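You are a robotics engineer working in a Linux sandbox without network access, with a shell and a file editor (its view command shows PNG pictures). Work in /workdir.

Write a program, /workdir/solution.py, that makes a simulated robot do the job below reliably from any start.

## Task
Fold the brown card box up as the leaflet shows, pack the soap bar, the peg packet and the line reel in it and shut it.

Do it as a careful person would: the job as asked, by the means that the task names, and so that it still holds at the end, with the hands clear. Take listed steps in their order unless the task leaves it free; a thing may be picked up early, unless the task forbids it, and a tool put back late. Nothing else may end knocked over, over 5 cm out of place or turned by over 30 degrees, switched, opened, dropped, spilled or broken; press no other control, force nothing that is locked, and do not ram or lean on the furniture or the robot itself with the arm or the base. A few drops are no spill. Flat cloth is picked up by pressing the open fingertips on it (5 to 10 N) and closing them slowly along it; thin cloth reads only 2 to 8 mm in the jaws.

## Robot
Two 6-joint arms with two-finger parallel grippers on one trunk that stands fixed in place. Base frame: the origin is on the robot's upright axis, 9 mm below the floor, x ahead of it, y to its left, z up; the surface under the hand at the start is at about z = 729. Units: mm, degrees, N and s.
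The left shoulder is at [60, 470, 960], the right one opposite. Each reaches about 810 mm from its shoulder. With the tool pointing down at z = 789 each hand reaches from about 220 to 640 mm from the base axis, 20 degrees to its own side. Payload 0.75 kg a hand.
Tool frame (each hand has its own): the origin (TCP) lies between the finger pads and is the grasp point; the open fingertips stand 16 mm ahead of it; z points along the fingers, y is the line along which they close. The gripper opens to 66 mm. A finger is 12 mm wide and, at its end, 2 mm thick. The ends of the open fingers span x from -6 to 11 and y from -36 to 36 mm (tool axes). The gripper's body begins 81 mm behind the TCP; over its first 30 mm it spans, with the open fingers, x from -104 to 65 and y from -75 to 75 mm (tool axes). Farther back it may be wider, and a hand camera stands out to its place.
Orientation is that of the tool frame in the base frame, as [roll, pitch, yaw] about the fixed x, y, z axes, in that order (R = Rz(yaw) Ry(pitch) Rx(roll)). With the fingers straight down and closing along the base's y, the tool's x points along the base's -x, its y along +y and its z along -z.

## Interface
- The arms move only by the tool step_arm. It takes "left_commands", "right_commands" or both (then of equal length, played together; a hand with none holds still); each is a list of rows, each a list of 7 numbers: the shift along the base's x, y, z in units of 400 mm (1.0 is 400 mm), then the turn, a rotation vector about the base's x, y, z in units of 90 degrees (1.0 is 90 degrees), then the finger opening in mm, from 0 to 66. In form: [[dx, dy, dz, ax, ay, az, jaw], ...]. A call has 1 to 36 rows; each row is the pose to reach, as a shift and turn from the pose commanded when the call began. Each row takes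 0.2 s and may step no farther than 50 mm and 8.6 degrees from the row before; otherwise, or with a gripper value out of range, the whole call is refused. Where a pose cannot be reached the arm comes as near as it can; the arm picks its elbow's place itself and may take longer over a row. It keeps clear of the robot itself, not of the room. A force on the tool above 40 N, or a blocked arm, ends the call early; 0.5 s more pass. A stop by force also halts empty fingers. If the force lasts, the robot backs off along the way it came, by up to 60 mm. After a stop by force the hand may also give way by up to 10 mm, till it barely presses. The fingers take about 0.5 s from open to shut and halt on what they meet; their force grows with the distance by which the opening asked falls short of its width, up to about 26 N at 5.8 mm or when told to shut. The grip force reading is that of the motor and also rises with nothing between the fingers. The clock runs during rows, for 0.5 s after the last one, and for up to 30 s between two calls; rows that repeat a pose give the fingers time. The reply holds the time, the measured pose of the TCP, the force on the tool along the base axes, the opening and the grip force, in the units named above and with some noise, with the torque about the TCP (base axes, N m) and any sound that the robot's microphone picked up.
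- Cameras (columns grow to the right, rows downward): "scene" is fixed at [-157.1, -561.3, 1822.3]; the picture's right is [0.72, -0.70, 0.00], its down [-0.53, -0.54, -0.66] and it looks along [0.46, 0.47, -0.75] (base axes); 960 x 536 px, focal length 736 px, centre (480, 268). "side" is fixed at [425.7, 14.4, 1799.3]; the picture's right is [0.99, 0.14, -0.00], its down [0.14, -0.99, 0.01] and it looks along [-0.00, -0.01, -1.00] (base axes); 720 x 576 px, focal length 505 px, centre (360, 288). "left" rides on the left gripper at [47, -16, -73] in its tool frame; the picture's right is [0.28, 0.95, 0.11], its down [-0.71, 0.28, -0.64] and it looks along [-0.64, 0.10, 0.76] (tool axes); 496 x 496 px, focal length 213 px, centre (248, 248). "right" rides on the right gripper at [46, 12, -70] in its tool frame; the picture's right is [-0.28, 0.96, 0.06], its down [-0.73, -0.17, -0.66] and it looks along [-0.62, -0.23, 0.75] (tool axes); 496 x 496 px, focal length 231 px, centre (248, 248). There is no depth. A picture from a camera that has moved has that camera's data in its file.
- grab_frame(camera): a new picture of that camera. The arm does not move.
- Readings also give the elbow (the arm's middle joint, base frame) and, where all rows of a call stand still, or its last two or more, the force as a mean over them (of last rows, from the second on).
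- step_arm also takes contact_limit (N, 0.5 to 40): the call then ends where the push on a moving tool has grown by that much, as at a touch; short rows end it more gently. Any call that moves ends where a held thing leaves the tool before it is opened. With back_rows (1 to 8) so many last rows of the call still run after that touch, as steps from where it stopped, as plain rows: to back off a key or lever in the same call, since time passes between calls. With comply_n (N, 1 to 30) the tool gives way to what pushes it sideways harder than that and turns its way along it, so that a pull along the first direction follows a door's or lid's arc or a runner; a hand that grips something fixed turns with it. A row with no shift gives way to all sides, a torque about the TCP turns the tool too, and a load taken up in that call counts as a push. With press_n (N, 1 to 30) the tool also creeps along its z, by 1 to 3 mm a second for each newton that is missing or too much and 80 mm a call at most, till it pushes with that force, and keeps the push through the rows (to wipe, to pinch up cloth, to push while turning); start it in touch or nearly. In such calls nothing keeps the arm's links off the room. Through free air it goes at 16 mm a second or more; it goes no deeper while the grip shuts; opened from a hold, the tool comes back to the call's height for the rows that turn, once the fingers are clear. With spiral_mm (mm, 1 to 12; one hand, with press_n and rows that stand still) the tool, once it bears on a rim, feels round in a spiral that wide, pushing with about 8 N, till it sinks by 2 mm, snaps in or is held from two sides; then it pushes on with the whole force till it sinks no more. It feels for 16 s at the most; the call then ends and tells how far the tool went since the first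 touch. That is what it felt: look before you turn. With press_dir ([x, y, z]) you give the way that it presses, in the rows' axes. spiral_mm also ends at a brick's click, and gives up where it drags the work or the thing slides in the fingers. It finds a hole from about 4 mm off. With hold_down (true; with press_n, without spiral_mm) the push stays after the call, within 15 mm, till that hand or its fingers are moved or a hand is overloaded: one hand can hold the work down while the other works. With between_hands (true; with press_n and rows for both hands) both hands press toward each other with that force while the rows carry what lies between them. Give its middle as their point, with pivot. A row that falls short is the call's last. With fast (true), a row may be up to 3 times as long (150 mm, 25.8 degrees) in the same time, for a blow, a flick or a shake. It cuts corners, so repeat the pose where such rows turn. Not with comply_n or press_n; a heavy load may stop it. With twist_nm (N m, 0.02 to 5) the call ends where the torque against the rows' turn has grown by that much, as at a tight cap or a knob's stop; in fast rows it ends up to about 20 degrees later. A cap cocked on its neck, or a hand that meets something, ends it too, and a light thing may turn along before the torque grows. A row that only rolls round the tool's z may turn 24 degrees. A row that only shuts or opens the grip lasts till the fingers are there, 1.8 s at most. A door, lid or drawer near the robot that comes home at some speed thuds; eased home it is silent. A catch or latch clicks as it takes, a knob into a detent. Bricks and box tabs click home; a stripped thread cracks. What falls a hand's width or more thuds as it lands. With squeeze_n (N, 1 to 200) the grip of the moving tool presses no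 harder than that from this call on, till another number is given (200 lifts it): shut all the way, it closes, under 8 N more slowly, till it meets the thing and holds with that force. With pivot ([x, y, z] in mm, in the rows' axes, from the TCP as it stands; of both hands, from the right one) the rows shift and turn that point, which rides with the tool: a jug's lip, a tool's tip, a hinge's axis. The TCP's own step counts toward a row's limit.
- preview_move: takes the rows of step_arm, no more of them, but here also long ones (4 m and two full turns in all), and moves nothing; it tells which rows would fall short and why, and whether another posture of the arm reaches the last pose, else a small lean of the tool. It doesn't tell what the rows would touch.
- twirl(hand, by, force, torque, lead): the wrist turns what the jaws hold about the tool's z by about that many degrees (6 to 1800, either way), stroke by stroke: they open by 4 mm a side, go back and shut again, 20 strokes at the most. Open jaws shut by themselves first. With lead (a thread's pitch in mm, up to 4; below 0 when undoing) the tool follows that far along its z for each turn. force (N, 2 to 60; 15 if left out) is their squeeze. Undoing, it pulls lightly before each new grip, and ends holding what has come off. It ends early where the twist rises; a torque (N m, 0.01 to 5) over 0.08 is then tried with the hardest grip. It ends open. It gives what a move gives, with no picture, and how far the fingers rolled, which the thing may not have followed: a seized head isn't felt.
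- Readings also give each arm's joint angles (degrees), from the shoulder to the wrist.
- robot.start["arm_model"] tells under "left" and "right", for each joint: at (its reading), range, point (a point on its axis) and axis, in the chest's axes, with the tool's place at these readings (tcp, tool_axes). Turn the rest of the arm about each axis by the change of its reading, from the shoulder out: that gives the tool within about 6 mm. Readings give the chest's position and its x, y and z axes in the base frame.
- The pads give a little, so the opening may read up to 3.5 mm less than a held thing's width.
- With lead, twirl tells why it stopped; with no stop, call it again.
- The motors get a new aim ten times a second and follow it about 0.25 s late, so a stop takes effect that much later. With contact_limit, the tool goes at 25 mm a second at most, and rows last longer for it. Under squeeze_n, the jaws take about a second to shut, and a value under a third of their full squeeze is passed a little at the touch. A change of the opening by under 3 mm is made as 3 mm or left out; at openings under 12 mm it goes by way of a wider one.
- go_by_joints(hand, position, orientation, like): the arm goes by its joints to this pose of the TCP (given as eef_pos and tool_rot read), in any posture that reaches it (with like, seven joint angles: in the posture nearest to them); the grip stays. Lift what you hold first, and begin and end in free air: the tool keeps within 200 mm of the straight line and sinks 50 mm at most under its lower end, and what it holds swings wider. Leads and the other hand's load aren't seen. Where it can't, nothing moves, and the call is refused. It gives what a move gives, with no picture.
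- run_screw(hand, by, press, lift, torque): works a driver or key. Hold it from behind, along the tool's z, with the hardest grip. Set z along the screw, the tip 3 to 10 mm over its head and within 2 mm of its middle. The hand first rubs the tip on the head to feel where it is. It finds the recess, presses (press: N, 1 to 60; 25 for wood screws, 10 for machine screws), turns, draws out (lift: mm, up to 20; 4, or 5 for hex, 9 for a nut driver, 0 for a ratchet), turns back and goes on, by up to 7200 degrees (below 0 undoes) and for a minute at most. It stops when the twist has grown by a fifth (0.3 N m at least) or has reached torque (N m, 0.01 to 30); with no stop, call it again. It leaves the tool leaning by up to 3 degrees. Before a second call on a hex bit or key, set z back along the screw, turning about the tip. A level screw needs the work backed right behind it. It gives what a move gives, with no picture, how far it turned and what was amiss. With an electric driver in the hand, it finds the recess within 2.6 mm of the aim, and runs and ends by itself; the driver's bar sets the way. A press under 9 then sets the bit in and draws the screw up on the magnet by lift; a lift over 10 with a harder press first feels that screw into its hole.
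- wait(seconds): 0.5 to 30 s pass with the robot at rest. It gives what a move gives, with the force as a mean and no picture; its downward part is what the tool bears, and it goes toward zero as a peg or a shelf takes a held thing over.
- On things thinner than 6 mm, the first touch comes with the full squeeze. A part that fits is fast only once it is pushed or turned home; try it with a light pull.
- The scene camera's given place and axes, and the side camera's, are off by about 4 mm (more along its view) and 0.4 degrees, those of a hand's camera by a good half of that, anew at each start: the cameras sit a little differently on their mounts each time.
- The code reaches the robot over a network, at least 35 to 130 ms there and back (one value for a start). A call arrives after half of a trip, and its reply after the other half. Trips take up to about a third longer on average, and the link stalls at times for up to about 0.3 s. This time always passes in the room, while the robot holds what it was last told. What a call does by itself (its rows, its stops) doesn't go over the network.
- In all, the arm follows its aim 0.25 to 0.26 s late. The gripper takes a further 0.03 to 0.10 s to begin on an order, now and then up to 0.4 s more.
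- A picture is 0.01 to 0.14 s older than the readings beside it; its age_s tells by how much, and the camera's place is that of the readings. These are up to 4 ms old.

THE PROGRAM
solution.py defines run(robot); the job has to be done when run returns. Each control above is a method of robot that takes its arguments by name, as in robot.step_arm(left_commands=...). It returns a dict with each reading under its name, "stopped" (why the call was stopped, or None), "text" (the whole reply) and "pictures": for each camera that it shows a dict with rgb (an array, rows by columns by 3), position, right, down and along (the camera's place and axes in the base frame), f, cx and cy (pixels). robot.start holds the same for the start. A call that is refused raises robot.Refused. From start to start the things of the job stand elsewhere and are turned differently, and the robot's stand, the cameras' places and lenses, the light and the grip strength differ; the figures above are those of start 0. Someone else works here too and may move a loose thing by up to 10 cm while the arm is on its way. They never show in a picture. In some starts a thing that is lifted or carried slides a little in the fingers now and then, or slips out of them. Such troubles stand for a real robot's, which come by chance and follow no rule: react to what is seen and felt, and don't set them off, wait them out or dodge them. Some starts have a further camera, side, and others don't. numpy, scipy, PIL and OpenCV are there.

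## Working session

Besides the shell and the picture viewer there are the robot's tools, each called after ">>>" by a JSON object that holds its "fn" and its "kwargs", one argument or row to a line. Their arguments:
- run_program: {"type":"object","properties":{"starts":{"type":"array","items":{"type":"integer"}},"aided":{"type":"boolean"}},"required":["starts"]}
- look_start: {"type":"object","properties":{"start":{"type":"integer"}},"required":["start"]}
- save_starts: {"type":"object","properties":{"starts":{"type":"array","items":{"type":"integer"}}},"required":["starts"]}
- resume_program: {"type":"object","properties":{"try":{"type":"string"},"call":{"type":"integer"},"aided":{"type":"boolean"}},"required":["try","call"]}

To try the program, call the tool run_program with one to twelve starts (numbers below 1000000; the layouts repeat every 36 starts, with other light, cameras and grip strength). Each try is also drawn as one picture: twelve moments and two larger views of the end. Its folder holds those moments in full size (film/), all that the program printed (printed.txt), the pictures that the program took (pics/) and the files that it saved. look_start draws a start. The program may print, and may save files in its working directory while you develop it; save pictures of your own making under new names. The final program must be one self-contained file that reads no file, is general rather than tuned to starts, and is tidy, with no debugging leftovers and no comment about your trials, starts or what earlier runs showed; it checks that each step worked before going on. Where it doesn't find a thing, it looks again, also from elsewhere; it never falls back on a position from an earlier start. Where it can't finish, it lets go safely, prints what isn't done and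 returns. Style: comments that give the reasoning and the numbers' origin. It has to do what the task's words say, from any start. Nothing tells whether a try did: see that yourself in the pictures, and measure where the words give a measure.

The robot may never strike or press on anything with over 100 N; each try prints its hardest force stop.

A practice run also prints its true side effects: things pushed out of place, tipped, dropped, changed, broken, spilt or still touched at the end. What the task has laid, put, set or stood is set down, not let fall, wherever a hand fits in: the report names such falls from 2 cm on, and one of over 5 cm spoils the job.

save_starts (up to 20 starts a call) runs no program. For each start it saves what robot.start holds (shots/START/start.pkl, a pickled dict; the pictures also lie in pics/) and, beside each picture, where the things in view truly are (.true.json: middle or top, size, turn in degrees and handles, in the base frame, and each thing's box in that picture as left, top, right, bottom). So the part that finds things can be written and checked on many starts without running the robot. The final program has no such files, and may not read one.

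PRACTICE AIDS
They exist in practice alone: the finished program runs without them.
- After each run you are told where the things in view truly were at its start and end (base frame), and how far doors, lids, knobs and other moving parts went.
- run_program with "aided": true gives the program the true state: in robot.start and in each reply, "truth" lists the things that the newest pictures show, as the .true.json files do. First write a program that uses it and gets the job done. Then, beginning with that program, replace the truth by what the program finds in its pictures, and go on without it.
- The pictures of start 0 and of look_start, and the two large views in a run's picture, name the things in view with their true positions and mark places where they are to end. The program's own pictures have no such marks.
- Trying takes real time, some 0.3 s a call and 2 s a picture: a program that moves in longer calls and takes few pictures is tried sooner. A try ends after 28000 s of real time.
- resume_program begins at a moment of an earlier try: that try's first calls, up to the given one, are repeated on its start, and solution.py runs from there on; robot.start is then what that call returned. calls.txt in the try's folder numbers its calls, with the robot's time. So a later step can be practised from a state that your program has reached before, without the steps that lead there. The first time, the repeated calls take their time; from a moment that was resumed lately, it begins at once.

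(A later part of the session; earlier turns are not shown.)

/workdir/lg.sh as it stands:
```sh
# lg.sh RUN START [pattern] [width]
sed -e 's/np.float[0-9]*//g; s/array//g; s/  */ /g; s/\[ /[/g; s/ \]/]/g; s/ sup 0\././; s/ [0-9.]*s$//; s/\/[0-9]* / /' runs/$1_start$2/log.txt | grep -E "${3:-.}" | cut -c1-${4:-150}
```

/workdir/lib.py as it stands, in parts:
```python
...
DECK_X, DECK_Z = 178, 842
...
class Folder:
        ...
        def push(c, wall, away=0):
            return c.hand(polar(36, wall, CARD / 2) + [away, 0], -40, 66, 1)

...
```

```bash
cd /workdir && for s in 4 12 35; do echo "=== $s"; sh lg.sh 103 $s '.' 210 | tail -24; done
```

```text
=== 4
 # (('side', 1), 0, 0, 1) 0.0
438 t830 pose [301.7 125.5] 24.4 e-+=86 s-=88 s+=89 | err 0.3 e-++4 s--4 top+3.66
445 t839 front [301.7 125.4] 24.5 e-+=86 s-=88 top=76 front=53 | err 1.6 e-++4 top-64 front+4.49 3.7s BAD
449 t844 front [301.7 125.4] 24.5 top=76 front=53 | err 0.5 top-67 front+5.50 3.5s BAD
453 t850 front [301.7 125.3] 24.5 top=76 front=53 | err 0.8 top+3.66
 # crease front 10.3 (10, -1)
 # crease front 5.1 (10, -1)
 # crease front 2.7 (10, -1)
 in -40.2,73.5 out 11.2,31.9 (70.7) F [-5.9 -21.5 8.8] o 66.1 g 0.1 front=74 top=72 inner=1 e+-=88 s+=89 
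 in -44.7,44.0 out 11.1,30.8 (70.1) F [-5.6 -16.7 7.7] o 57.4 g 32.3 front=71 top=98 inner=5 e+-=92 s+=90 
 in -43.2,32.4 out 12.6,30.4 (67.4) F [-7.4 -20.5 14.9] o 55.9 g 28.1 front=73 top=92 inner=15 e+-=94 s+=90 
 in -44.6,27.9 out 11.0,30.8 (70.3) F [-8.4 -18.3 19.1] o 55.7 g 26.6 front=77 top=87 inner=22 e+-=98 s+=91 
 in -44.9,27.6 out 10.7,30.7 (70.7) F [-5.9 -11.5 17.8] o 55.7 g 32.9 front=77 top=87 inner=23 e+-=93 s+=91 
 in -42.3,29.5 out 13.4,30.0 (66.0) F [2.3 12.9 5.4] o 55.7 g 32.6 front=76 top=87 inner=22 e+-=89 s+=91 
 in -42.2,28.8 out 13.7,29.0 (64.7) F [2.8 13.5 4.] o 55.9 g 7.5 front=76 top=89 inner=20 e+-=89 s+=91 
 in -39.3,28.3 out 16.7,28.7 (59.9) F [1.6 6.9 2.1] o 56.0 g 4.5 front=75 top=92 inner=15 e+-=89 s+=91 
 in -39.1,28.4 out 16.4,28.7 (60.2) F [-0.1 -0. 1.2] o 55.5 g 30.7 front=75 top=92 inner=15 e+-=89 s+=91 
 in -39.3,28.3 out 16.6,28.7 (59.9) F [-0. 0.4 0.1] o 55.9 g 8.5 front=75 top=92 inner=15 e+-=89 s+=91 
 in -39.3,28.3 out 16.7,28.7 (59.9) F [0. 0.3 0.] o 56.0 g 4.0 front=75 top=92 inner=15 e+-=89 s+=91 
 in -39.1,28.4 out 16.4,28.7 (60.2) F [-0.1 0.2 -0.1] o 55.5 g 30.2 front=75 top=92 inner=15 e+-=89 s+=91 
 in -39.3,28.3 out 16.6,28.7 (59.9) F [0.1 0.4 -0.1] o 55.9 g 8.4 front=75 top=92 inner=15 e+-=89 s+=91 
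 in -39.3,28.3 out 16.7,28.7 (59.9) F [0.1 0.2 -0.] o 56.0 g 3.9 front=75 top=92 inner=15 e+-=89 s+=91 
492 t907 pose [301. 134.4] 24.6 inner=9 front=51 | err 37.7 s--4 inner+85 e--+3 front+35.45 2.9s BAD
496 t911 pose [301. 134.4] 24.6 | err 1.6.69
=== 12
 in -8.6,2.6 out 20.5,30.9 (56.4) F [1.2 -5.7 15.8] o 40.6 g 0.2 front=87 top=74 inner=1 e+-=98 s+=84 
440 t845 front [372.2 367.7] -2.3 top=74 front=49 | err 1.0 top+3.79
 # beside [330. 158.] 10 579
 # (('side', 1), 0, 0, 1) 0.0
446 t861 pose [330.8 157.7] 9.6 s+=87 | err 0.7.79
453 t872 front [331.2 157.3] 9.7 top=74 front=48 | err 1.5.74
 # crease front 112.7 (0, -1)
 # crease front 34.8 (18, -1)
 # crease front 27.7 (18, -1)
 in -42.6,65.9 out 8.8,24.5 (70.2) F [-6. -14.8 7.9] o 66.0 g 0.1 front=70 top=77 inner=1 e+-=87 s+=85 
 in -45.7,36.3 out 8.1,23.3 (70.8) F [-4.5 -19.4 6.2] o 55.4 g 29.6 front=66 top=97 inner=11 e+-=123 s+=88 
 in -47.5,26.7 out 7.4,24.2 (72.9) F [-5.7 -19.3 10.8] o 55.0 g 28.0 front=72 top=88 inner=21 e+-=140 s+=92 
 in -44.5,20.8 out 9.4,23.6 (68.2) F [-5.8 -16.6 13.1] o 54.0 g 31.9 front=72 top=88 inner=21 e+-=140 s+=92 
 in -44.4,20.9 out 9.5,23.7 (68.1) F [-6. -16.4 13.4] o 54.0 g 31.5 front=72 top=88 inner=21 e+-=140 s+=92 
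 in -39.3,22.4 out 14.7,22.7 (57.1) F [3.9 17.8 2.7] o 54.0 g 31.9 front=69 top=89 inner=21 e+-=97 s+=90 
 in -35.0,19.4 out 18.8,20.3 (47.2) F [2.5 11.1 1.3] o 53.8 g 3.9 front=65 top=94 inner=13 e+-=88 s+=90 
 in -35.0,19.4 out 18.8,20.3 (47.2) F [2.7 10.6 0.6] o 53.8 g 4.0 front=65 top=94 inner=13 e+-=88 s+=90 
 in -34.2,19.2 out 18.6,20.1 (47.3) F [-1.8 -2.9 2.3] o 52.8 g 30.3 front=65 top=94 inner=14 e+-=88 s+=90 
 in -34.5,19.1 out 19.0,20.0 (46.5) F [-1.9 -3.2 2.6] o 53.5 g 8.4 front=65 top=94 inner=14 e+-=88 s+=90 
 in -34.3,19.0 out 19.2,19.9 (45.9) F [-1. -1.5 0.7] o 53.5 g 4.0 front=64 top=95 inner=13 e+-=88 s+=90 
 in -33.9,19.0 out 18.7,19.9 (46.7) F [1.5 6.3 0.2] o 52.6 g 30.0 front=64 top=95 inner=13 e+-=88 s+=90 
 in -34.4,19.0 out 18.9,19.8 (46.3) F [1.9 6.8 0.] o 53.3 g 9.2 front=64 top=95 inner=13 e+-=88 s+=90 
 in -34.6,19.0 out 18.8,19.8 (46.5) F [1.7 6.6 -0.1] o 53.5 g 4.0 front=64 top=95 inner=13 e+-=88 s+=90 
492 t931 pose [330.1 161.2] 9.4 inner=8 top=79 front=49 | err 1.3 inner+89 top+8 e---3 front+39.59 0.1s BAD
=== 35
 in -10.9,2.4 out 12.9,26.4 (63.9) F [-2.2 -5.3 13.4] o 33.8 g 2.7 front=91 top=73 inner=0 e+-=98 s+=86 
477 t938 front [375.9 387.4] -1.3 top=73 front=52 | err 1.5 top+3 e---3.72
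 # beside [330. 56.] 10 497
 # (('side', 1), 0, 0, 1) 0.0
484 t958 pose [326.4 56.] 10.0 s+=88 top=73 e+-=86 | err 1.0 e+--3 e---3.73
491 t967 front [326.4 56.] 10.0 top=73 front=51 e+-=86 | err 1.5 e-++3 e+--3 e---3.80
 # crease front 0.4 (0, -1)
 # crease front 0.4 (0, -1)
 # crease front 1.0 (0, -1)
 in -45.3,70.0 out 5.7,28.2 (78.5) F [-8.2 -16.3 7.9] o 66.0 g 0.3 front=80 top=70 inner=0 e+-=89 s+=88 
 in -42.1,38.6 out 9.2,26.0 (70.6) F [-7.1 -17. 7.6] o 52.8 g 24.7 front=70 top=89 inner=21 e+-=111 s+=90 
 in -45.2,29.7 out 6.7,27.3 (76.2) F [-8.9 -17.2 15.4] o 52.0 g 30.5 front=77 top=83 inner=25 e+-=120 s+=92 
 in -44.6,25.0 out 6.9,27.6 (75.9) F [-7.7 -15.5 19.7] o 51.6 g 28.7 front=79 top=76 inner=32 e+-=121 s+=92 
 in -44.8,25.0 out 6.8,27.6 (76.3) F [-7.3 -12.8 19.2] o 51.6 g 29.2 front=79 top=76 inner=32 e+-=120 s+=92 
 in -40.1,26.4 out 11.3,26.2 (66.7) F [4.4 10.6 7.3] o 51.4 g 28.4 front=77 top=78 inner=32 e+-=89 s+=89 
 in -39.6,25.3 out 12.4,25.2 (63.7) F [3. 7.3 3.6] o 52.0 g 7.0 front=76 top=85 inner=25 e+-=89 s+=90 
 in -38.7,25.2 out 13.5,25.2 (61.8) F [0.2 1.8 1.1] o 52.2 g 4.4 front=76 top=86 inner=23 e+-=89 s+=90 
 in -37.9,25.2 out 13.7,25.2 (61.5) F [0.7 1.6 1.] o 51.6 g 30.5 front=76 top=86 inner=24 e+-=89 s+=90 
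 in -37.8,25.4 out 14.2,25.4 (60.8) F [-0.2 0.2 1.1] o 52.0 g 8.1 front=75 top=86 inner=24 e+-=89 s+=90 
 in -37.9,25.4 out 14.3,25.4 (60.7) F [0.3 1. 1.] o 52.2 g 4.0 front=75 top=87 inner=23 e+-=89 s+=90 
 in -37.4,25.3 out 14.2,25.4 (60.9) F [0.4 1. 0.9] o 51.6 g 29.9 front=75 top=86 inner=24 e+-=89 s+=90 
 in -36.9,25.2 out 15.1,25.4 (59.3) F [-2.2 -2.9 1.6] o 52.0 g 7.9 front=75 top=86 inner=24 e+-=89 s+=90 
 in -37.2,24.5 out 15.0,24.7 (58.7) F [2.9 5.3 3.4] o 52.2 g 3.6 front=75 top=86 inner=24 e+-=89 s+=90 
530 t1027 pose [328.3 61.4] 10.0 inner=16 top=81 front=52 e--=86 s-=88 | err 0.7 inner+79 top+3 front+39 e---3.56 3.2s BAD
```

```bash
cd /workdir && for r in 077 080; do echo == $r; sh lg.sh $r 18 '.' 200 | tail -22; done; for s in 22 30; do echo "=== $s"; sh lg.sh 103 $s '.' 190 | tail -28; done
```

```text
== 077
resumed 775_88_40_161 [774.8 88.5 39.8 160.7]
408 begin [345.4 191. 719.8] yaw 5.2 tilt 0 front=48.2 top=72.3 inner=4.9 s-=88.7 e-+=85.1 s+=91.9 e+-=88.5
 # crease s+ 0.0 (0, 1)
415 shifted [329.8 79.6 719.8] yaw -0.3 tilt 0 front=48.1 top=72.3 inner=4.9 s-=88.7 e--=85.9 e-+=85.1 s+=91.9 e+-=88.5 e++=82.7
 # crease front 5.5 (0, -1)
 in -45.2,73.7 out 6.0,32.1 (79.4) F [-6.1 -10.9 4.2] o 66.0 g 0.1 79 72 5 88 92 89 89 
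 in -39.0,58.4 out 3.6,32.2 (83.7) F [-6.9 -8.6 3.7] o 50.0 g 0.0 76 90 6 88 92 88 89 
 in -43.8,51.7 out 2.5,33.0 (85.6) F [-6.7 -10.9 3.7] o 50.0 g 0.0 78 96 8 90 92 90 89 
 in -47.0,47.1 out 1.7,34.6 (87.1) F [-6.6 -13.7 9.7] o 50.3 g 1.2 79 89 19 90 92 93 89 
 in -47.6,40.5 out -0.1,34.0 (90.2) F [-7.9 -14.2 12.4] o 47.9 g 7.5 82 84 31 92 92 95 89 
 in -41.0,29.3 out -1.6,27.5 (93.4) F [-3.1 -8.3 7.] o 39.4 g 1.3 86 79 54 92 92 90 90 
 in -33.6,17.6 out -1.3,18.4 (93.9) F [-7.4 -11.2 4.5] o 32.3 g 1.0 89 98 51 92 92 90 90 
 in -29.0,15.1 out -2.1,16.6 (97.2) F [-6.6 -11. 5.1] o 26.9 g 1.6 89 98 59 92 92 90 90 
439 astride [329.3 83.7 719.8] yaw -0.2 tilt 0 front=88.8 top=98.1 inner=58.2 s-=91.5 e--=85.9? e-+=85.0 s+=91.5 e+-=89.6 e++=82.6
 in -25.8,13.6 out -1.8,15.2 (96.7) F [-4.3 -7. 4.6] o 24.1 g 7.3 89 98 61 92 92 ? 90 
 in -25.8,13.6 out -1.8,15.2 (96.7) F [-5.8 -10.3 5.8] o 24.1 g 12.3 89 98 62 92 92 ? 90 
 in -25.5,13.6 out -2.1,15.2 (97.7) F [-6.1 -11.6 6.4] o 23.5 g 18.6 89 97 62 92 92 ? 90 
 in -23.6,13.8 out -2.9,15.2 (100.8) F [-5.9 -11.9 7.5] o 20.7 g 30.9 89 88 75 92 92 ? 90 
449 squeezed [329.4 84.6 719.8] yaw -0.2 tilt 0 front=88.7 top=87.3 inner=76.3 s-=91.5 e--=85.9? e-+=85.0 s+=91.5 e+-=89.6 e++=82.6
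 in -21.3,13.9 out -5.0,15.1 (108.4) F [1.6 1.9 1.8] o 16.3 g 16.4 89 76 94 91 92 ? 90 
454 free [330. 86.7 719.9] yaw -0.1 tilt 0 front=88.9 top=76.2 inner=93.8 s-=91.4 e--=85.9? e-+=85.0 s+=91.5 e+-=89.6 e++=82.6
== 080
473 begin [331.9 88.3 719.8] yaw 0.0 tilt 0 front=89.8 top=69.9 inner=108.4 s-=91.4 e-+=84.9 s+=91.4 e++=82.4
 # crease front 0.5 (0, 1)
 in -23.3,10.2 out 16.7,11.5 (34.6) F [-2.3 -4.7 4.3] o 40.1 g 0.0 90 70 108 91 91 ? ? 
 in -8.2,10.5 out -0.0,10.7 (90.1) F [-7. -13.6 2.5] o 8.2 g 32.4 90 70 110 91 91 ? ? 
200 
 in -9.1,10.6 out -0.3,10.9 (91.7) F [-7.6 -14.1 2.6] o 8.8 g 11.9 90 73 108 91 91 ? ? 
10 
 in -9.3,10.6 out -0.5,10.9 (92.8) F [-4.1 -7.2 2.] o 8.8 g 7.4 90 78 102 91 91 ? ? 
6 
 in -9.3,10.6 out -0.5,10.9 (92.8) F [-3.8 -6.2 2.1] o 8.8 g 7.5 90 79 101 91 91 ? ? 
6 
 in -9.3,10.6 out -0.1,10.9 (90.6) F [-6. -11. 2.2] o 9.2 g 3.8 90 81 99 91 91 ? ? heard: click, click
3 a turn about the tool's z of: [290.0, -50.0]
chest position: [0.1, -0.0, 960.0]
chest axes: [[1.0, 0.0, 0.0], [0.0, 1.0, 0.0], [0.0, 0.0, 1.0]]
heard: click, click
stops so far: 2, the hardest at 49 N
 in -9.3,10.6 out -0.1,10.9 (90.6) F [-6.2 -11.8 2.2] o 9.2 g 3.4 90 81 99 91 91 ? ? 
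3 
490 squeezed [332.1 90. 720.2] yaw -0.0 tilt 0 front=89.6 top=81.2 inner=99.2 s-=91.4 e-+=84.8 s+=91.4 e++=82.4
 in -38.5,88.0 out 27.5,89.8 (73.0) F [0. -1.2 -5.7] o 66.0 g 0.0 90 82 98 91 91 ? ? 
494 free [332.1 90. 719.8] yaw -0.0 tilt 0 front=89.5 top=81.5 inner=97.6 s-=91.4 e-+=84.8 s+=91.4 e++=82.4
=== 22
 # 6.6 26 [0.7 0.8 0.8 0.8] [0.6 0.6 0.7] [-0.2 -0.3 0.1 0.9 -0.9 -0.5] [1.3 0.1 0.1 -3.4 -1.8 -4.9]
 # off [2.9 -0.2 -0.4] 0.19
 # spot [390 230 12] 0
49 t103 pose [376.8 235.2] 0.8 | err 0.4.69
53 t105 pose [376.8 235.2] 0.8 | err 0.4.70
61 t116 pose [393. 227.3] 3.8 | err 0.4.69
69 t127 pose [381.3 231.1] 7.6 | err 0.2.68
77 t137 pose [388.6 227.7] 9.1 | err 0.3.68
 # crease s- 0.1 (0, -1)
 # -3.1 -2.6 -2.9 56.9
 # -3.1 -2.9 -2.9 56.9
 # -3.1 -3.1 -3.1 56.4
 in -6.0,1.7 out 50.3,-1.4 (-1.6) F [0.5 -0.5 20.1] o 56.4 g 6.0 
 in -4.5,3.2 out 32.2,38.7 (50.3) F [-12.3 6.2 27.1] o 51.1 g 7.2 s-=51 
97 t172 s- [393.5 227.6] 9.4 s-=26 | err 1.1 s--4.69
 # crease s- 0.1 (0, -1)
 in -14.0,1.6 out 43.5,-0.7 (-1.0) F [-1.9 3.2 23.7] o 57.6 g 9.1 
 MOVE 186.7 stopped in row 15 (left hand): the held thing left the tool; the commanded pose [] 15 (([308., 216., 745.]), ([-0.7, -0.1, -0.7]), [31.2, 47.8, 0.0, 92.1, 28.2, 81.7, -64.0])
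 MOVE 187.7 stopped in row 1 (left hand): the held thing left the tool; the commanded pose i [] 2 (([308., 216., 745.]), ([-0.7, -0.1, -0.7]), [31.3, 47.8, 0.0, 92.1, 28.1, 81.7, -63.9])
 in -9.9,2.6 out 17.5,31.9 (61.3) F [-8.7 3.2 12.5] o 40.1 g 0.0 s-=90 
116 t201 s- [334.3 215.9] 9.0 s-=48 | err 212.1 s-+5.23 3.1s BAD
120 t206 s- [320.8 204.8] 7.6 s-=48 | err 253.9 s--20.29 2.9s BAD
124 t211 s- [320.9 197.7] 7.6 s-=48 | err 215.5 s-+62.27 2.9s BAD
FAILED the box is not to be seen
=== 30
 MOVE 245.3 ["(row 1: the arm would meet the robot's body; short by 13.0 mm and 2.0 degrees)"] 2 (([251., 237., 734.]), ([0., 0., -1.]), [51.5, 18.2, 0.0, 132.2, -3.4, 26.1, -29.2])
 MOVE 247.4 ["(row 1: the arm would meet the robot's body; short by 8.0 mm and 1.0 degrees)"] 2 (([251., 239., 732.]), ([0.1, 0. , -1.]), [52.3, 18.6, 0.0, 132.8, -8.0, 25.1, -24.2])
 # -5.7 -5.2 -3.7 49.3
 # -5.7 -5.8 -3.7 49.3
 # -5.7 -6.4 -3.7 49.3
 # -5.7 -7.0 -3.7 49.3
 # -5.7 -7.6 -3.7 49.3
 # -5.7 -8.2 -3.7 49.3
 in -3.4,22.6 out 45.7,19.4 (22.9) F [3.6 -2.4 -1.9] o 49.3 g 0.0 
 in -4.0,28.5 out 37.4,30.6 (39.3) F [-4.6 6.5 2.4] o 41.4 g 0.1 s-=0 
190 t266 s- [370.4 259.] 8.4 s-=0 | err 0.2.76
 # crease s- 5.4 (0, -1)
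 MOVE 268.5 ["(row 5: the arm would meet the robot's body; short by 9.0 mm and 0.0 degrees)"] 7 (([254., 233., 745.]), ([0., -0., -1.]), [51.2, 18.6, 0.0, 132.2, -3.7, 25.7, -29.3])
 MOVE 269.3 ["(row 1: the arm would meet the robot's body; short by 8.0 mm and 0.0 degrees)"] 3 (([258., 229., 746.]), ([0.1, -0. , -1.]), [51.2, 18.8, 0.0, 132.2, -3.7, 25.5, -29.3])
 MOVE 270.2 ["(row 1: the arm would meet the robot's body; short by 9.0 mm and 1.0 degrees)"] 3 (([258., 229., 746.]), ([0.1, -0. , -1.]), [51.2, 18.8, 0.0, 132.2, -3.7, 25.5, -29.3])
 MOVE 271.0 ["(row 1: the arm would meet the robot's body; short by 9.0 mm and 1.0 degrees)"] 3 (([258., 229., 746.]), ([0.1, -0. , -1.]), [51.2, 18.8, 0.0, 132.2, -3.7, 25.5, -29.3])
 MOVE 271.9 ["(row 1: the arm would meet the robot's body; short by 4.0 mm and 1.0 degrees)"] 6 (([258., 229., 742.]), ([0.1, -0. , -1.]), [51.2, 18.8, 0.0, 132.2, -3.7, 25.5, -29.3])
 MOVE 272.7 ["(row 1: the arm would meet the robot's body; short by 13.0 mm and 2.0 degrees)"] 2 (([251., 237., 734.]), ([0., 0., -1.]), [51.2, 18.8, 0.0, 132.2, -3.7, 25.5, -29.3])
 # -4.3 -3.8 -1.9 46.5
 # -4.3 -4.4 -2.4 46.5
 # -4.3 -5.0 -2.6 46.5
 # -4.3 -5.6 -2.8 46.5
 # -4.3 -6.2 -2.8 46.5
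 # -4.3 -6.8 -2.8 46.5
 in -4.4,17.4 out 42.0,15.2 (19.8) F [1.8 -0.2 3.3] o 46.5 g 0.2 
 in -3.6,19.3 out 34.4,21.2 (31.6) F [-5.8 5.3 1.9] o 38.1 g 0.1 s-=0 
214 t295 s- [370.4 259.] 8.4 s-=0 | err 0.1.75
FAILED not raised
```

```bash
cd /workdir
ls runs/103_start22 | head -30; grep -n "" runs/103_start22/calls.txt | sed -n '100,122p' | cut -c1-120; cat > an18.py <<'E'
import pickle,sys,numpy as np,cv2
d=pickle.load(open(sys.argv[1],'rb'))
ims=[cv2.resize(v[1],None,fx=600/v[1].shape[0],fy=600/v[1].shape[0]) for v in d['views'][:2]]
cv2.imwrite('v/a.png',np.hstack(ims)[...,::-1])
E
python3 an18.py runs/103_start22/look0119.pkl || ls runs/103_start22/look*
```

```text
calls.txt
film
film.png
log.txt
look0052.pkl
look0056.pkl
look0064.pkl
look0072.pkl
look0080.pkl
look0100.pkl
look0119.pkl
look0123.pkl
look0127.pkl
pics
printed.txt
solution.py
survey.pkl
100:100 172.2 s grab_frame
101:101 175.1 s step_arm
102:102 176.1 s step_arm
103:103 177.0 s step_arm
104:104 178.0 s step_arm
105:105 178.8 s step_arm
106:106 179.8 s step_arm
107:107 181.1 s step_arm
108:108 182.2 s step_arm
109:109 186.7 s step_arm
110:110 187.7 s step_arm
111:111 188.8 s step_arm
112:112 194.4 s wait
113:113 194.4 s grab_frame
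114:114 196.2 s step_arm
115:115 199.0 s step_arm
116:116 201.4 s step_arm
117:117 201.5 s grab_frame
118:118 201.6 s grab_frame
119:119 201.6 s grab_frame
120:120 206.3 s step_arm
121:121 206.3 s grab_frame
122:122 206.4 s grab_frame
```

View /workdir/v/a.png

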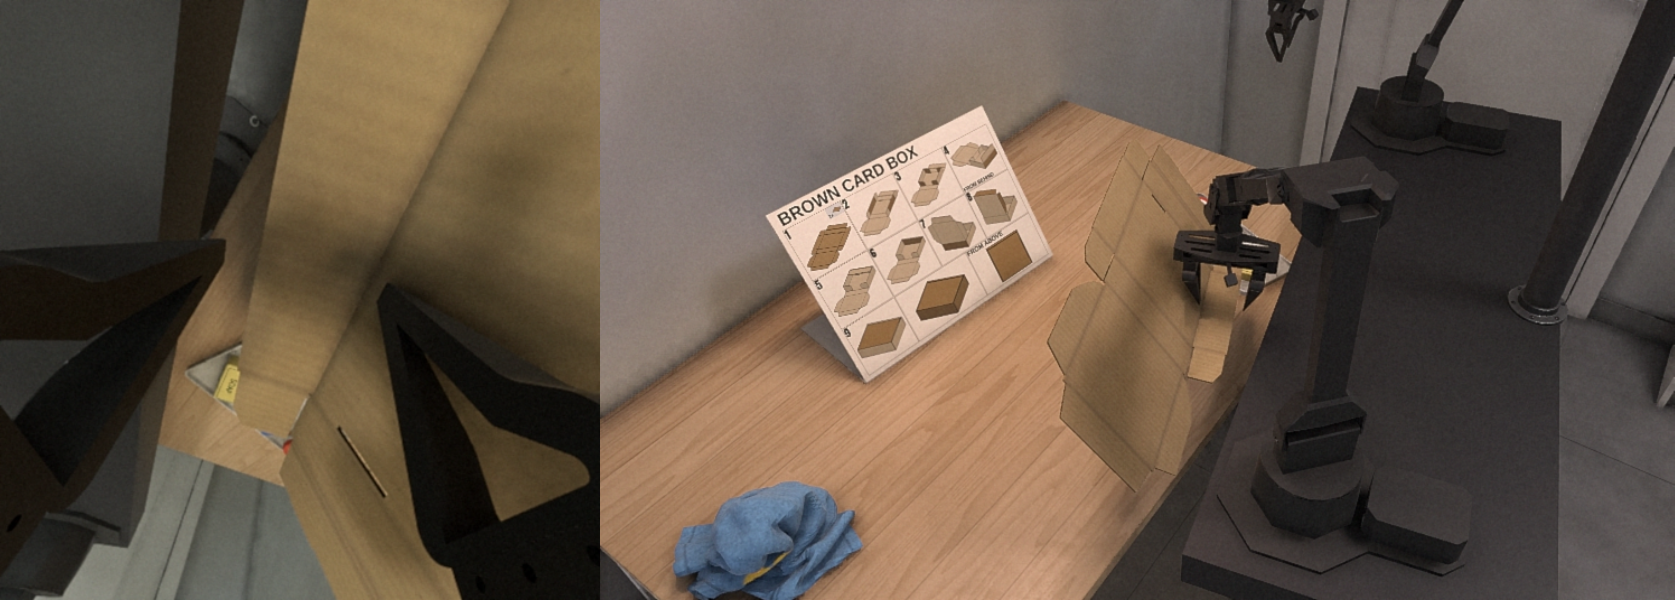

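```bash
cd /workdir && sh lg.sh 103 30 'spot|pose' 190 | head; grep -n "" runs/103_start35/calls.txt | sed -n '474,492p' | cut -d: -f2 | tr '\n' ';'; echo; grep -n "" runs/103_start12/calls.txt | sed -n '437,455p' | cut -d: -f2| tr '\n' ';'; echo; grep -n "" runs/103_start4/calls.txt | sed -n '428,446p' | cut -d: -f2| tr '\n' ';'; echo; cat ed.py x/j1.py fake.py; sed -n '38,85p' src/d_eyes.py
```

```text
 # spot [380 260 12] 0
48 t99 pose [370.3 259.1] 8.4 | err 0.5.74
474 931.4 s grab_frame;475 933.6 s step_arm;476 935.8 s step_arm;477 938.2 s step_arm;478 938.4 s grab_frame;479 938.5 s grab_frame;480 938.6 s grab_frame;481 944.3 s step_arm;482 952.8 s step_arm;483 955.6 s step_arm;484 957.7 s step_arm;485 957.8 s grab_frame;486 957.9 s grab_frame;487 958.1 s grab_frame;488 961.1 s step_arm;489 962.5 s step_arm;490 963.7 s step_arm;491 967.4 s step_arm;492 967.5 s grab_frame;
437 838.7 s grab_frame;438 839.6 s step_arm;439 842.4 s step_arm;440 845.4 s step_arm;441 845.5 s grab_frame;442 845.5 s grab_frame;443 845.6 s grab_frame;444 851.0 s step_arm;445 859.2 s step_arm;446 861.2 s step_arm;447 861.2 s grab_frame;448 861.3 s grab_frame;449 861.4 s grab_frame;450 865.5 s step_arm;451 866.7 s step_arm;452 867.9 s step_arm;453 872.1 s step_arm;454 872.1 s grab_frame;455 872.2 s grab_frame;
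428 806.3 s grab_frame;429 808.5 s step_arm;430 810.8 s step_arm;431 813.1 s step_arm;432 813.2 s grab_frame;433 813.2 s grab_frame;434 813.3 s grab_frame;435 818.6 s step_arm;436 827.2 s step_arm;437 827.9 s step_arm;438 829.9 s step_arm;439 829.9 s grab_frame;440 830.0 s grab_frame;441 830.0 s grab_frame;442 833.0 s step_arm;443 834.3 s step_arm;444 835.5 s step_arm;445 839.2 s step_arm;446 839.3 s grab_frame;
"""tiny editing helpers: sub(file, old, new), method(file, name, text)"""
import re
def sub(f,a,b,n=1):
    f='/workdir/src/'+f if '/' not in f else f
    s=open(f).read(); assert s.count(a)>=1 and (n==0 or s.count(a)==n),(s.count(a),a); open(f,'w').write(s.replace(a,b))
def method(f,name,text,indent='    '):
    f='/workdir/src/'+f if '/' not in f else f
    s=open(f).read(); m=re.search(r'^'+indent+r'def '+name+r'\(.*?(?=^'+indent+r'def |^\S|\Z)' if indent else r'^def '+name+r'\(.*?\n(?=^\S|\Z)',s,re.S|re.M); assert m,name
    tail=re.search(r'\n*$',m[0])[0]
    open(f,'w').write(s[:m.start()]+(text.strip('\n')+tail if text.strip() else '')+s[m.end():])
def main(robot):
    J=dev(robot)
    if J.fake: t=robot.start['truth']; J.box=true_state(t,{})[0]; J.room,J.inland=chart(list(J.eyes.first.values()),J.box)
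    else: J.survey()
    J.sides(); J.ears(); J.front()
# kinematic stand-in: python3 fake.py START [START..]  (checks reach/syntax only)
import sys,os,runpy,pickle,json,glob,numpy as np,traceback
sys.path.insert(0,'/workdir'); import lib
from scipy.spatial.transform import Rotation
class Fake:
    class Refused(Exception): pass
    def __init__(s,i):
        s.start=pickle.load(open(f'/workdir/shots/{i}/start.pkl','rb')); T={}
        for f in sorted(glob.glob(f'/workdir/shots/{i}/pics/*.true.json'))[::-1]:
            for t in json.load(open(f))['things']: T[t['name']]=t
        s.start['truth']=list(T.values()); s.r=dict(s.start); s.a={h:lib.Arm(s.start,h) for h in lib.HANDS}; s.n=0
    def step_arm(s,**k):
        s.r=dict(s.r); s.n+=1
        for h,a in s.a.items():
            rows=k.get(h+'_commands')
            if not rows: continue
            assert len(rows)<=36
            d=np.diff(np.array([[0]*7]+rows),axis=0)
            assert np.linalg.norm(d[:,:3],axis=1).max()*400<=50 and np.linalg.norm(d[:,3:6],axis=1).max()*90<=14
            c=a.command
            for r in rows:
                a.command=lib.pose(c[:3,3]+400*np.array(r[:3]),lib.rot(np.array(r[3:6])*np.pi/2)@c[:3,:3])
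                q,m=a.solve(a.command,a.q); q=q+lib.SAG*a.loads(q); b=a.band(q); a.q=np.clip(a.q,q-b,q+b)
            T=a.chain(a.q)[0]
            s.r.update({h+'_eef_pos':T[:3,3],h+'_tool_rot':Rotation.from_matrix(T[:3,:3]).as_euler('xyz',degrees=True),h+'_joint angles':np.insert(a.q,2,0),h+'_finger_gap':r[6]})
        s.r['t']+=.2*len(k.get('left_commands') or k['right_commands'])+.6
        return s.r
    def wait(s,**k): return s.r
    def preview_move(s,**k): return {"text":""}
    def grab_frame(s,camera): return {'pictures':{camera:s.start['pictures'][camera]},'truth':s.start['truth']}
os.makedirs('/tmp/fk',exist_ok=True); os.chdir('/tmp/fk')
for i in sys.argv[1:]:
    open('log.txt','w'); r=Fake(i)
    try: runpy.run_path('/workdir/solution.py')['run'](r); print(i,'ok',r.n,round(r.r['t']))
    except Exception: print(i,traceback.format_exc()[-700:])
        fit = np.zeros((len(yaws), *size), np.float32)
        for sheet, yaw in zip(fit, yaws):
            cells = np.rint(points @ turn(Z, yaw).T / CELL).astype(int) + margin
            ways = np.rint((heading(runs.T) + yaw + 90) / 15).astype(int) % 12
            for (i, j, _), way, layer, weight in zip(cells, ways, layers, weights):
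                sheet += weight * maps[layer][way][i:i + size[0], j:j + size[1]]
        total = total + ndimage.uniform_filter(ndimage.maximum_filter(fit, (4, 9, 9)), (2, 3, 3)) ** 2
    k, i, j = np.unravel_index(total.argmax(), total.shape)
    best = total[k, i, j]
    total[:, max(0, i - 12):i + 13, max(0, j - 12):j + 13] = 0
    return pose([*TABLE[i + margin, j + margin], z], turn(Z, yaws[k])), best / total.max()


FLAT = panel_poses(np.eye(4), {})


class Eyes:
    """The cameras, and the fit of their errors and the arms' on the flat blank."""

    def __init__(self, robot, arms):
        self.robot, self.arms = robot, arms
        pictures = robot.start["pictures"]
        self.fixed = [camera for camera in pictures if camera not in HANDS]
        self.mount = {camera: np.zeros(6) for camera in pictures}
        self.first = {camera: self.view(camera, picture) for camera, picture in pictures.items()}
        self.bracket = {h: inverse(arms[h].reading) @ self.first[h].given for h in HANDS}

    def view(self, camera, picture=None):
        view = View(picture or self.robot.grab_frame(camera=camera)["pictures"][camera])
        view.camera, view.seen = camera, None
        if camera in HANDS:
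            view.q = self.arms[camera].q.copy()
            view.bracket = inverse(self.arms[camera].chain(view.q)[0]) @ view.given
        view.place = self.place(view)
        return view

    def place(self, view):
        error = self.mount[view.camera]
        given = self.arms[view.camera].true(view.q) @ view.bracket if view.camera in HANDS else view.given
        return given @ pose(error[:3], rot(np.radians(error[3:])))

    def shows(self, hand, goal, points):
        """Which points the hand's camera would show from a pose; the fingers fill the picture's lower half."""
        view = self.first[hand]
        share = view.project(points, goal @ self.bracket[hand]) / view.rgb.shape[1::-1]
        return ((share > 0.03) & (share < [0.97, 0.42])).all(-1)

    def sight(self, view, box):
```

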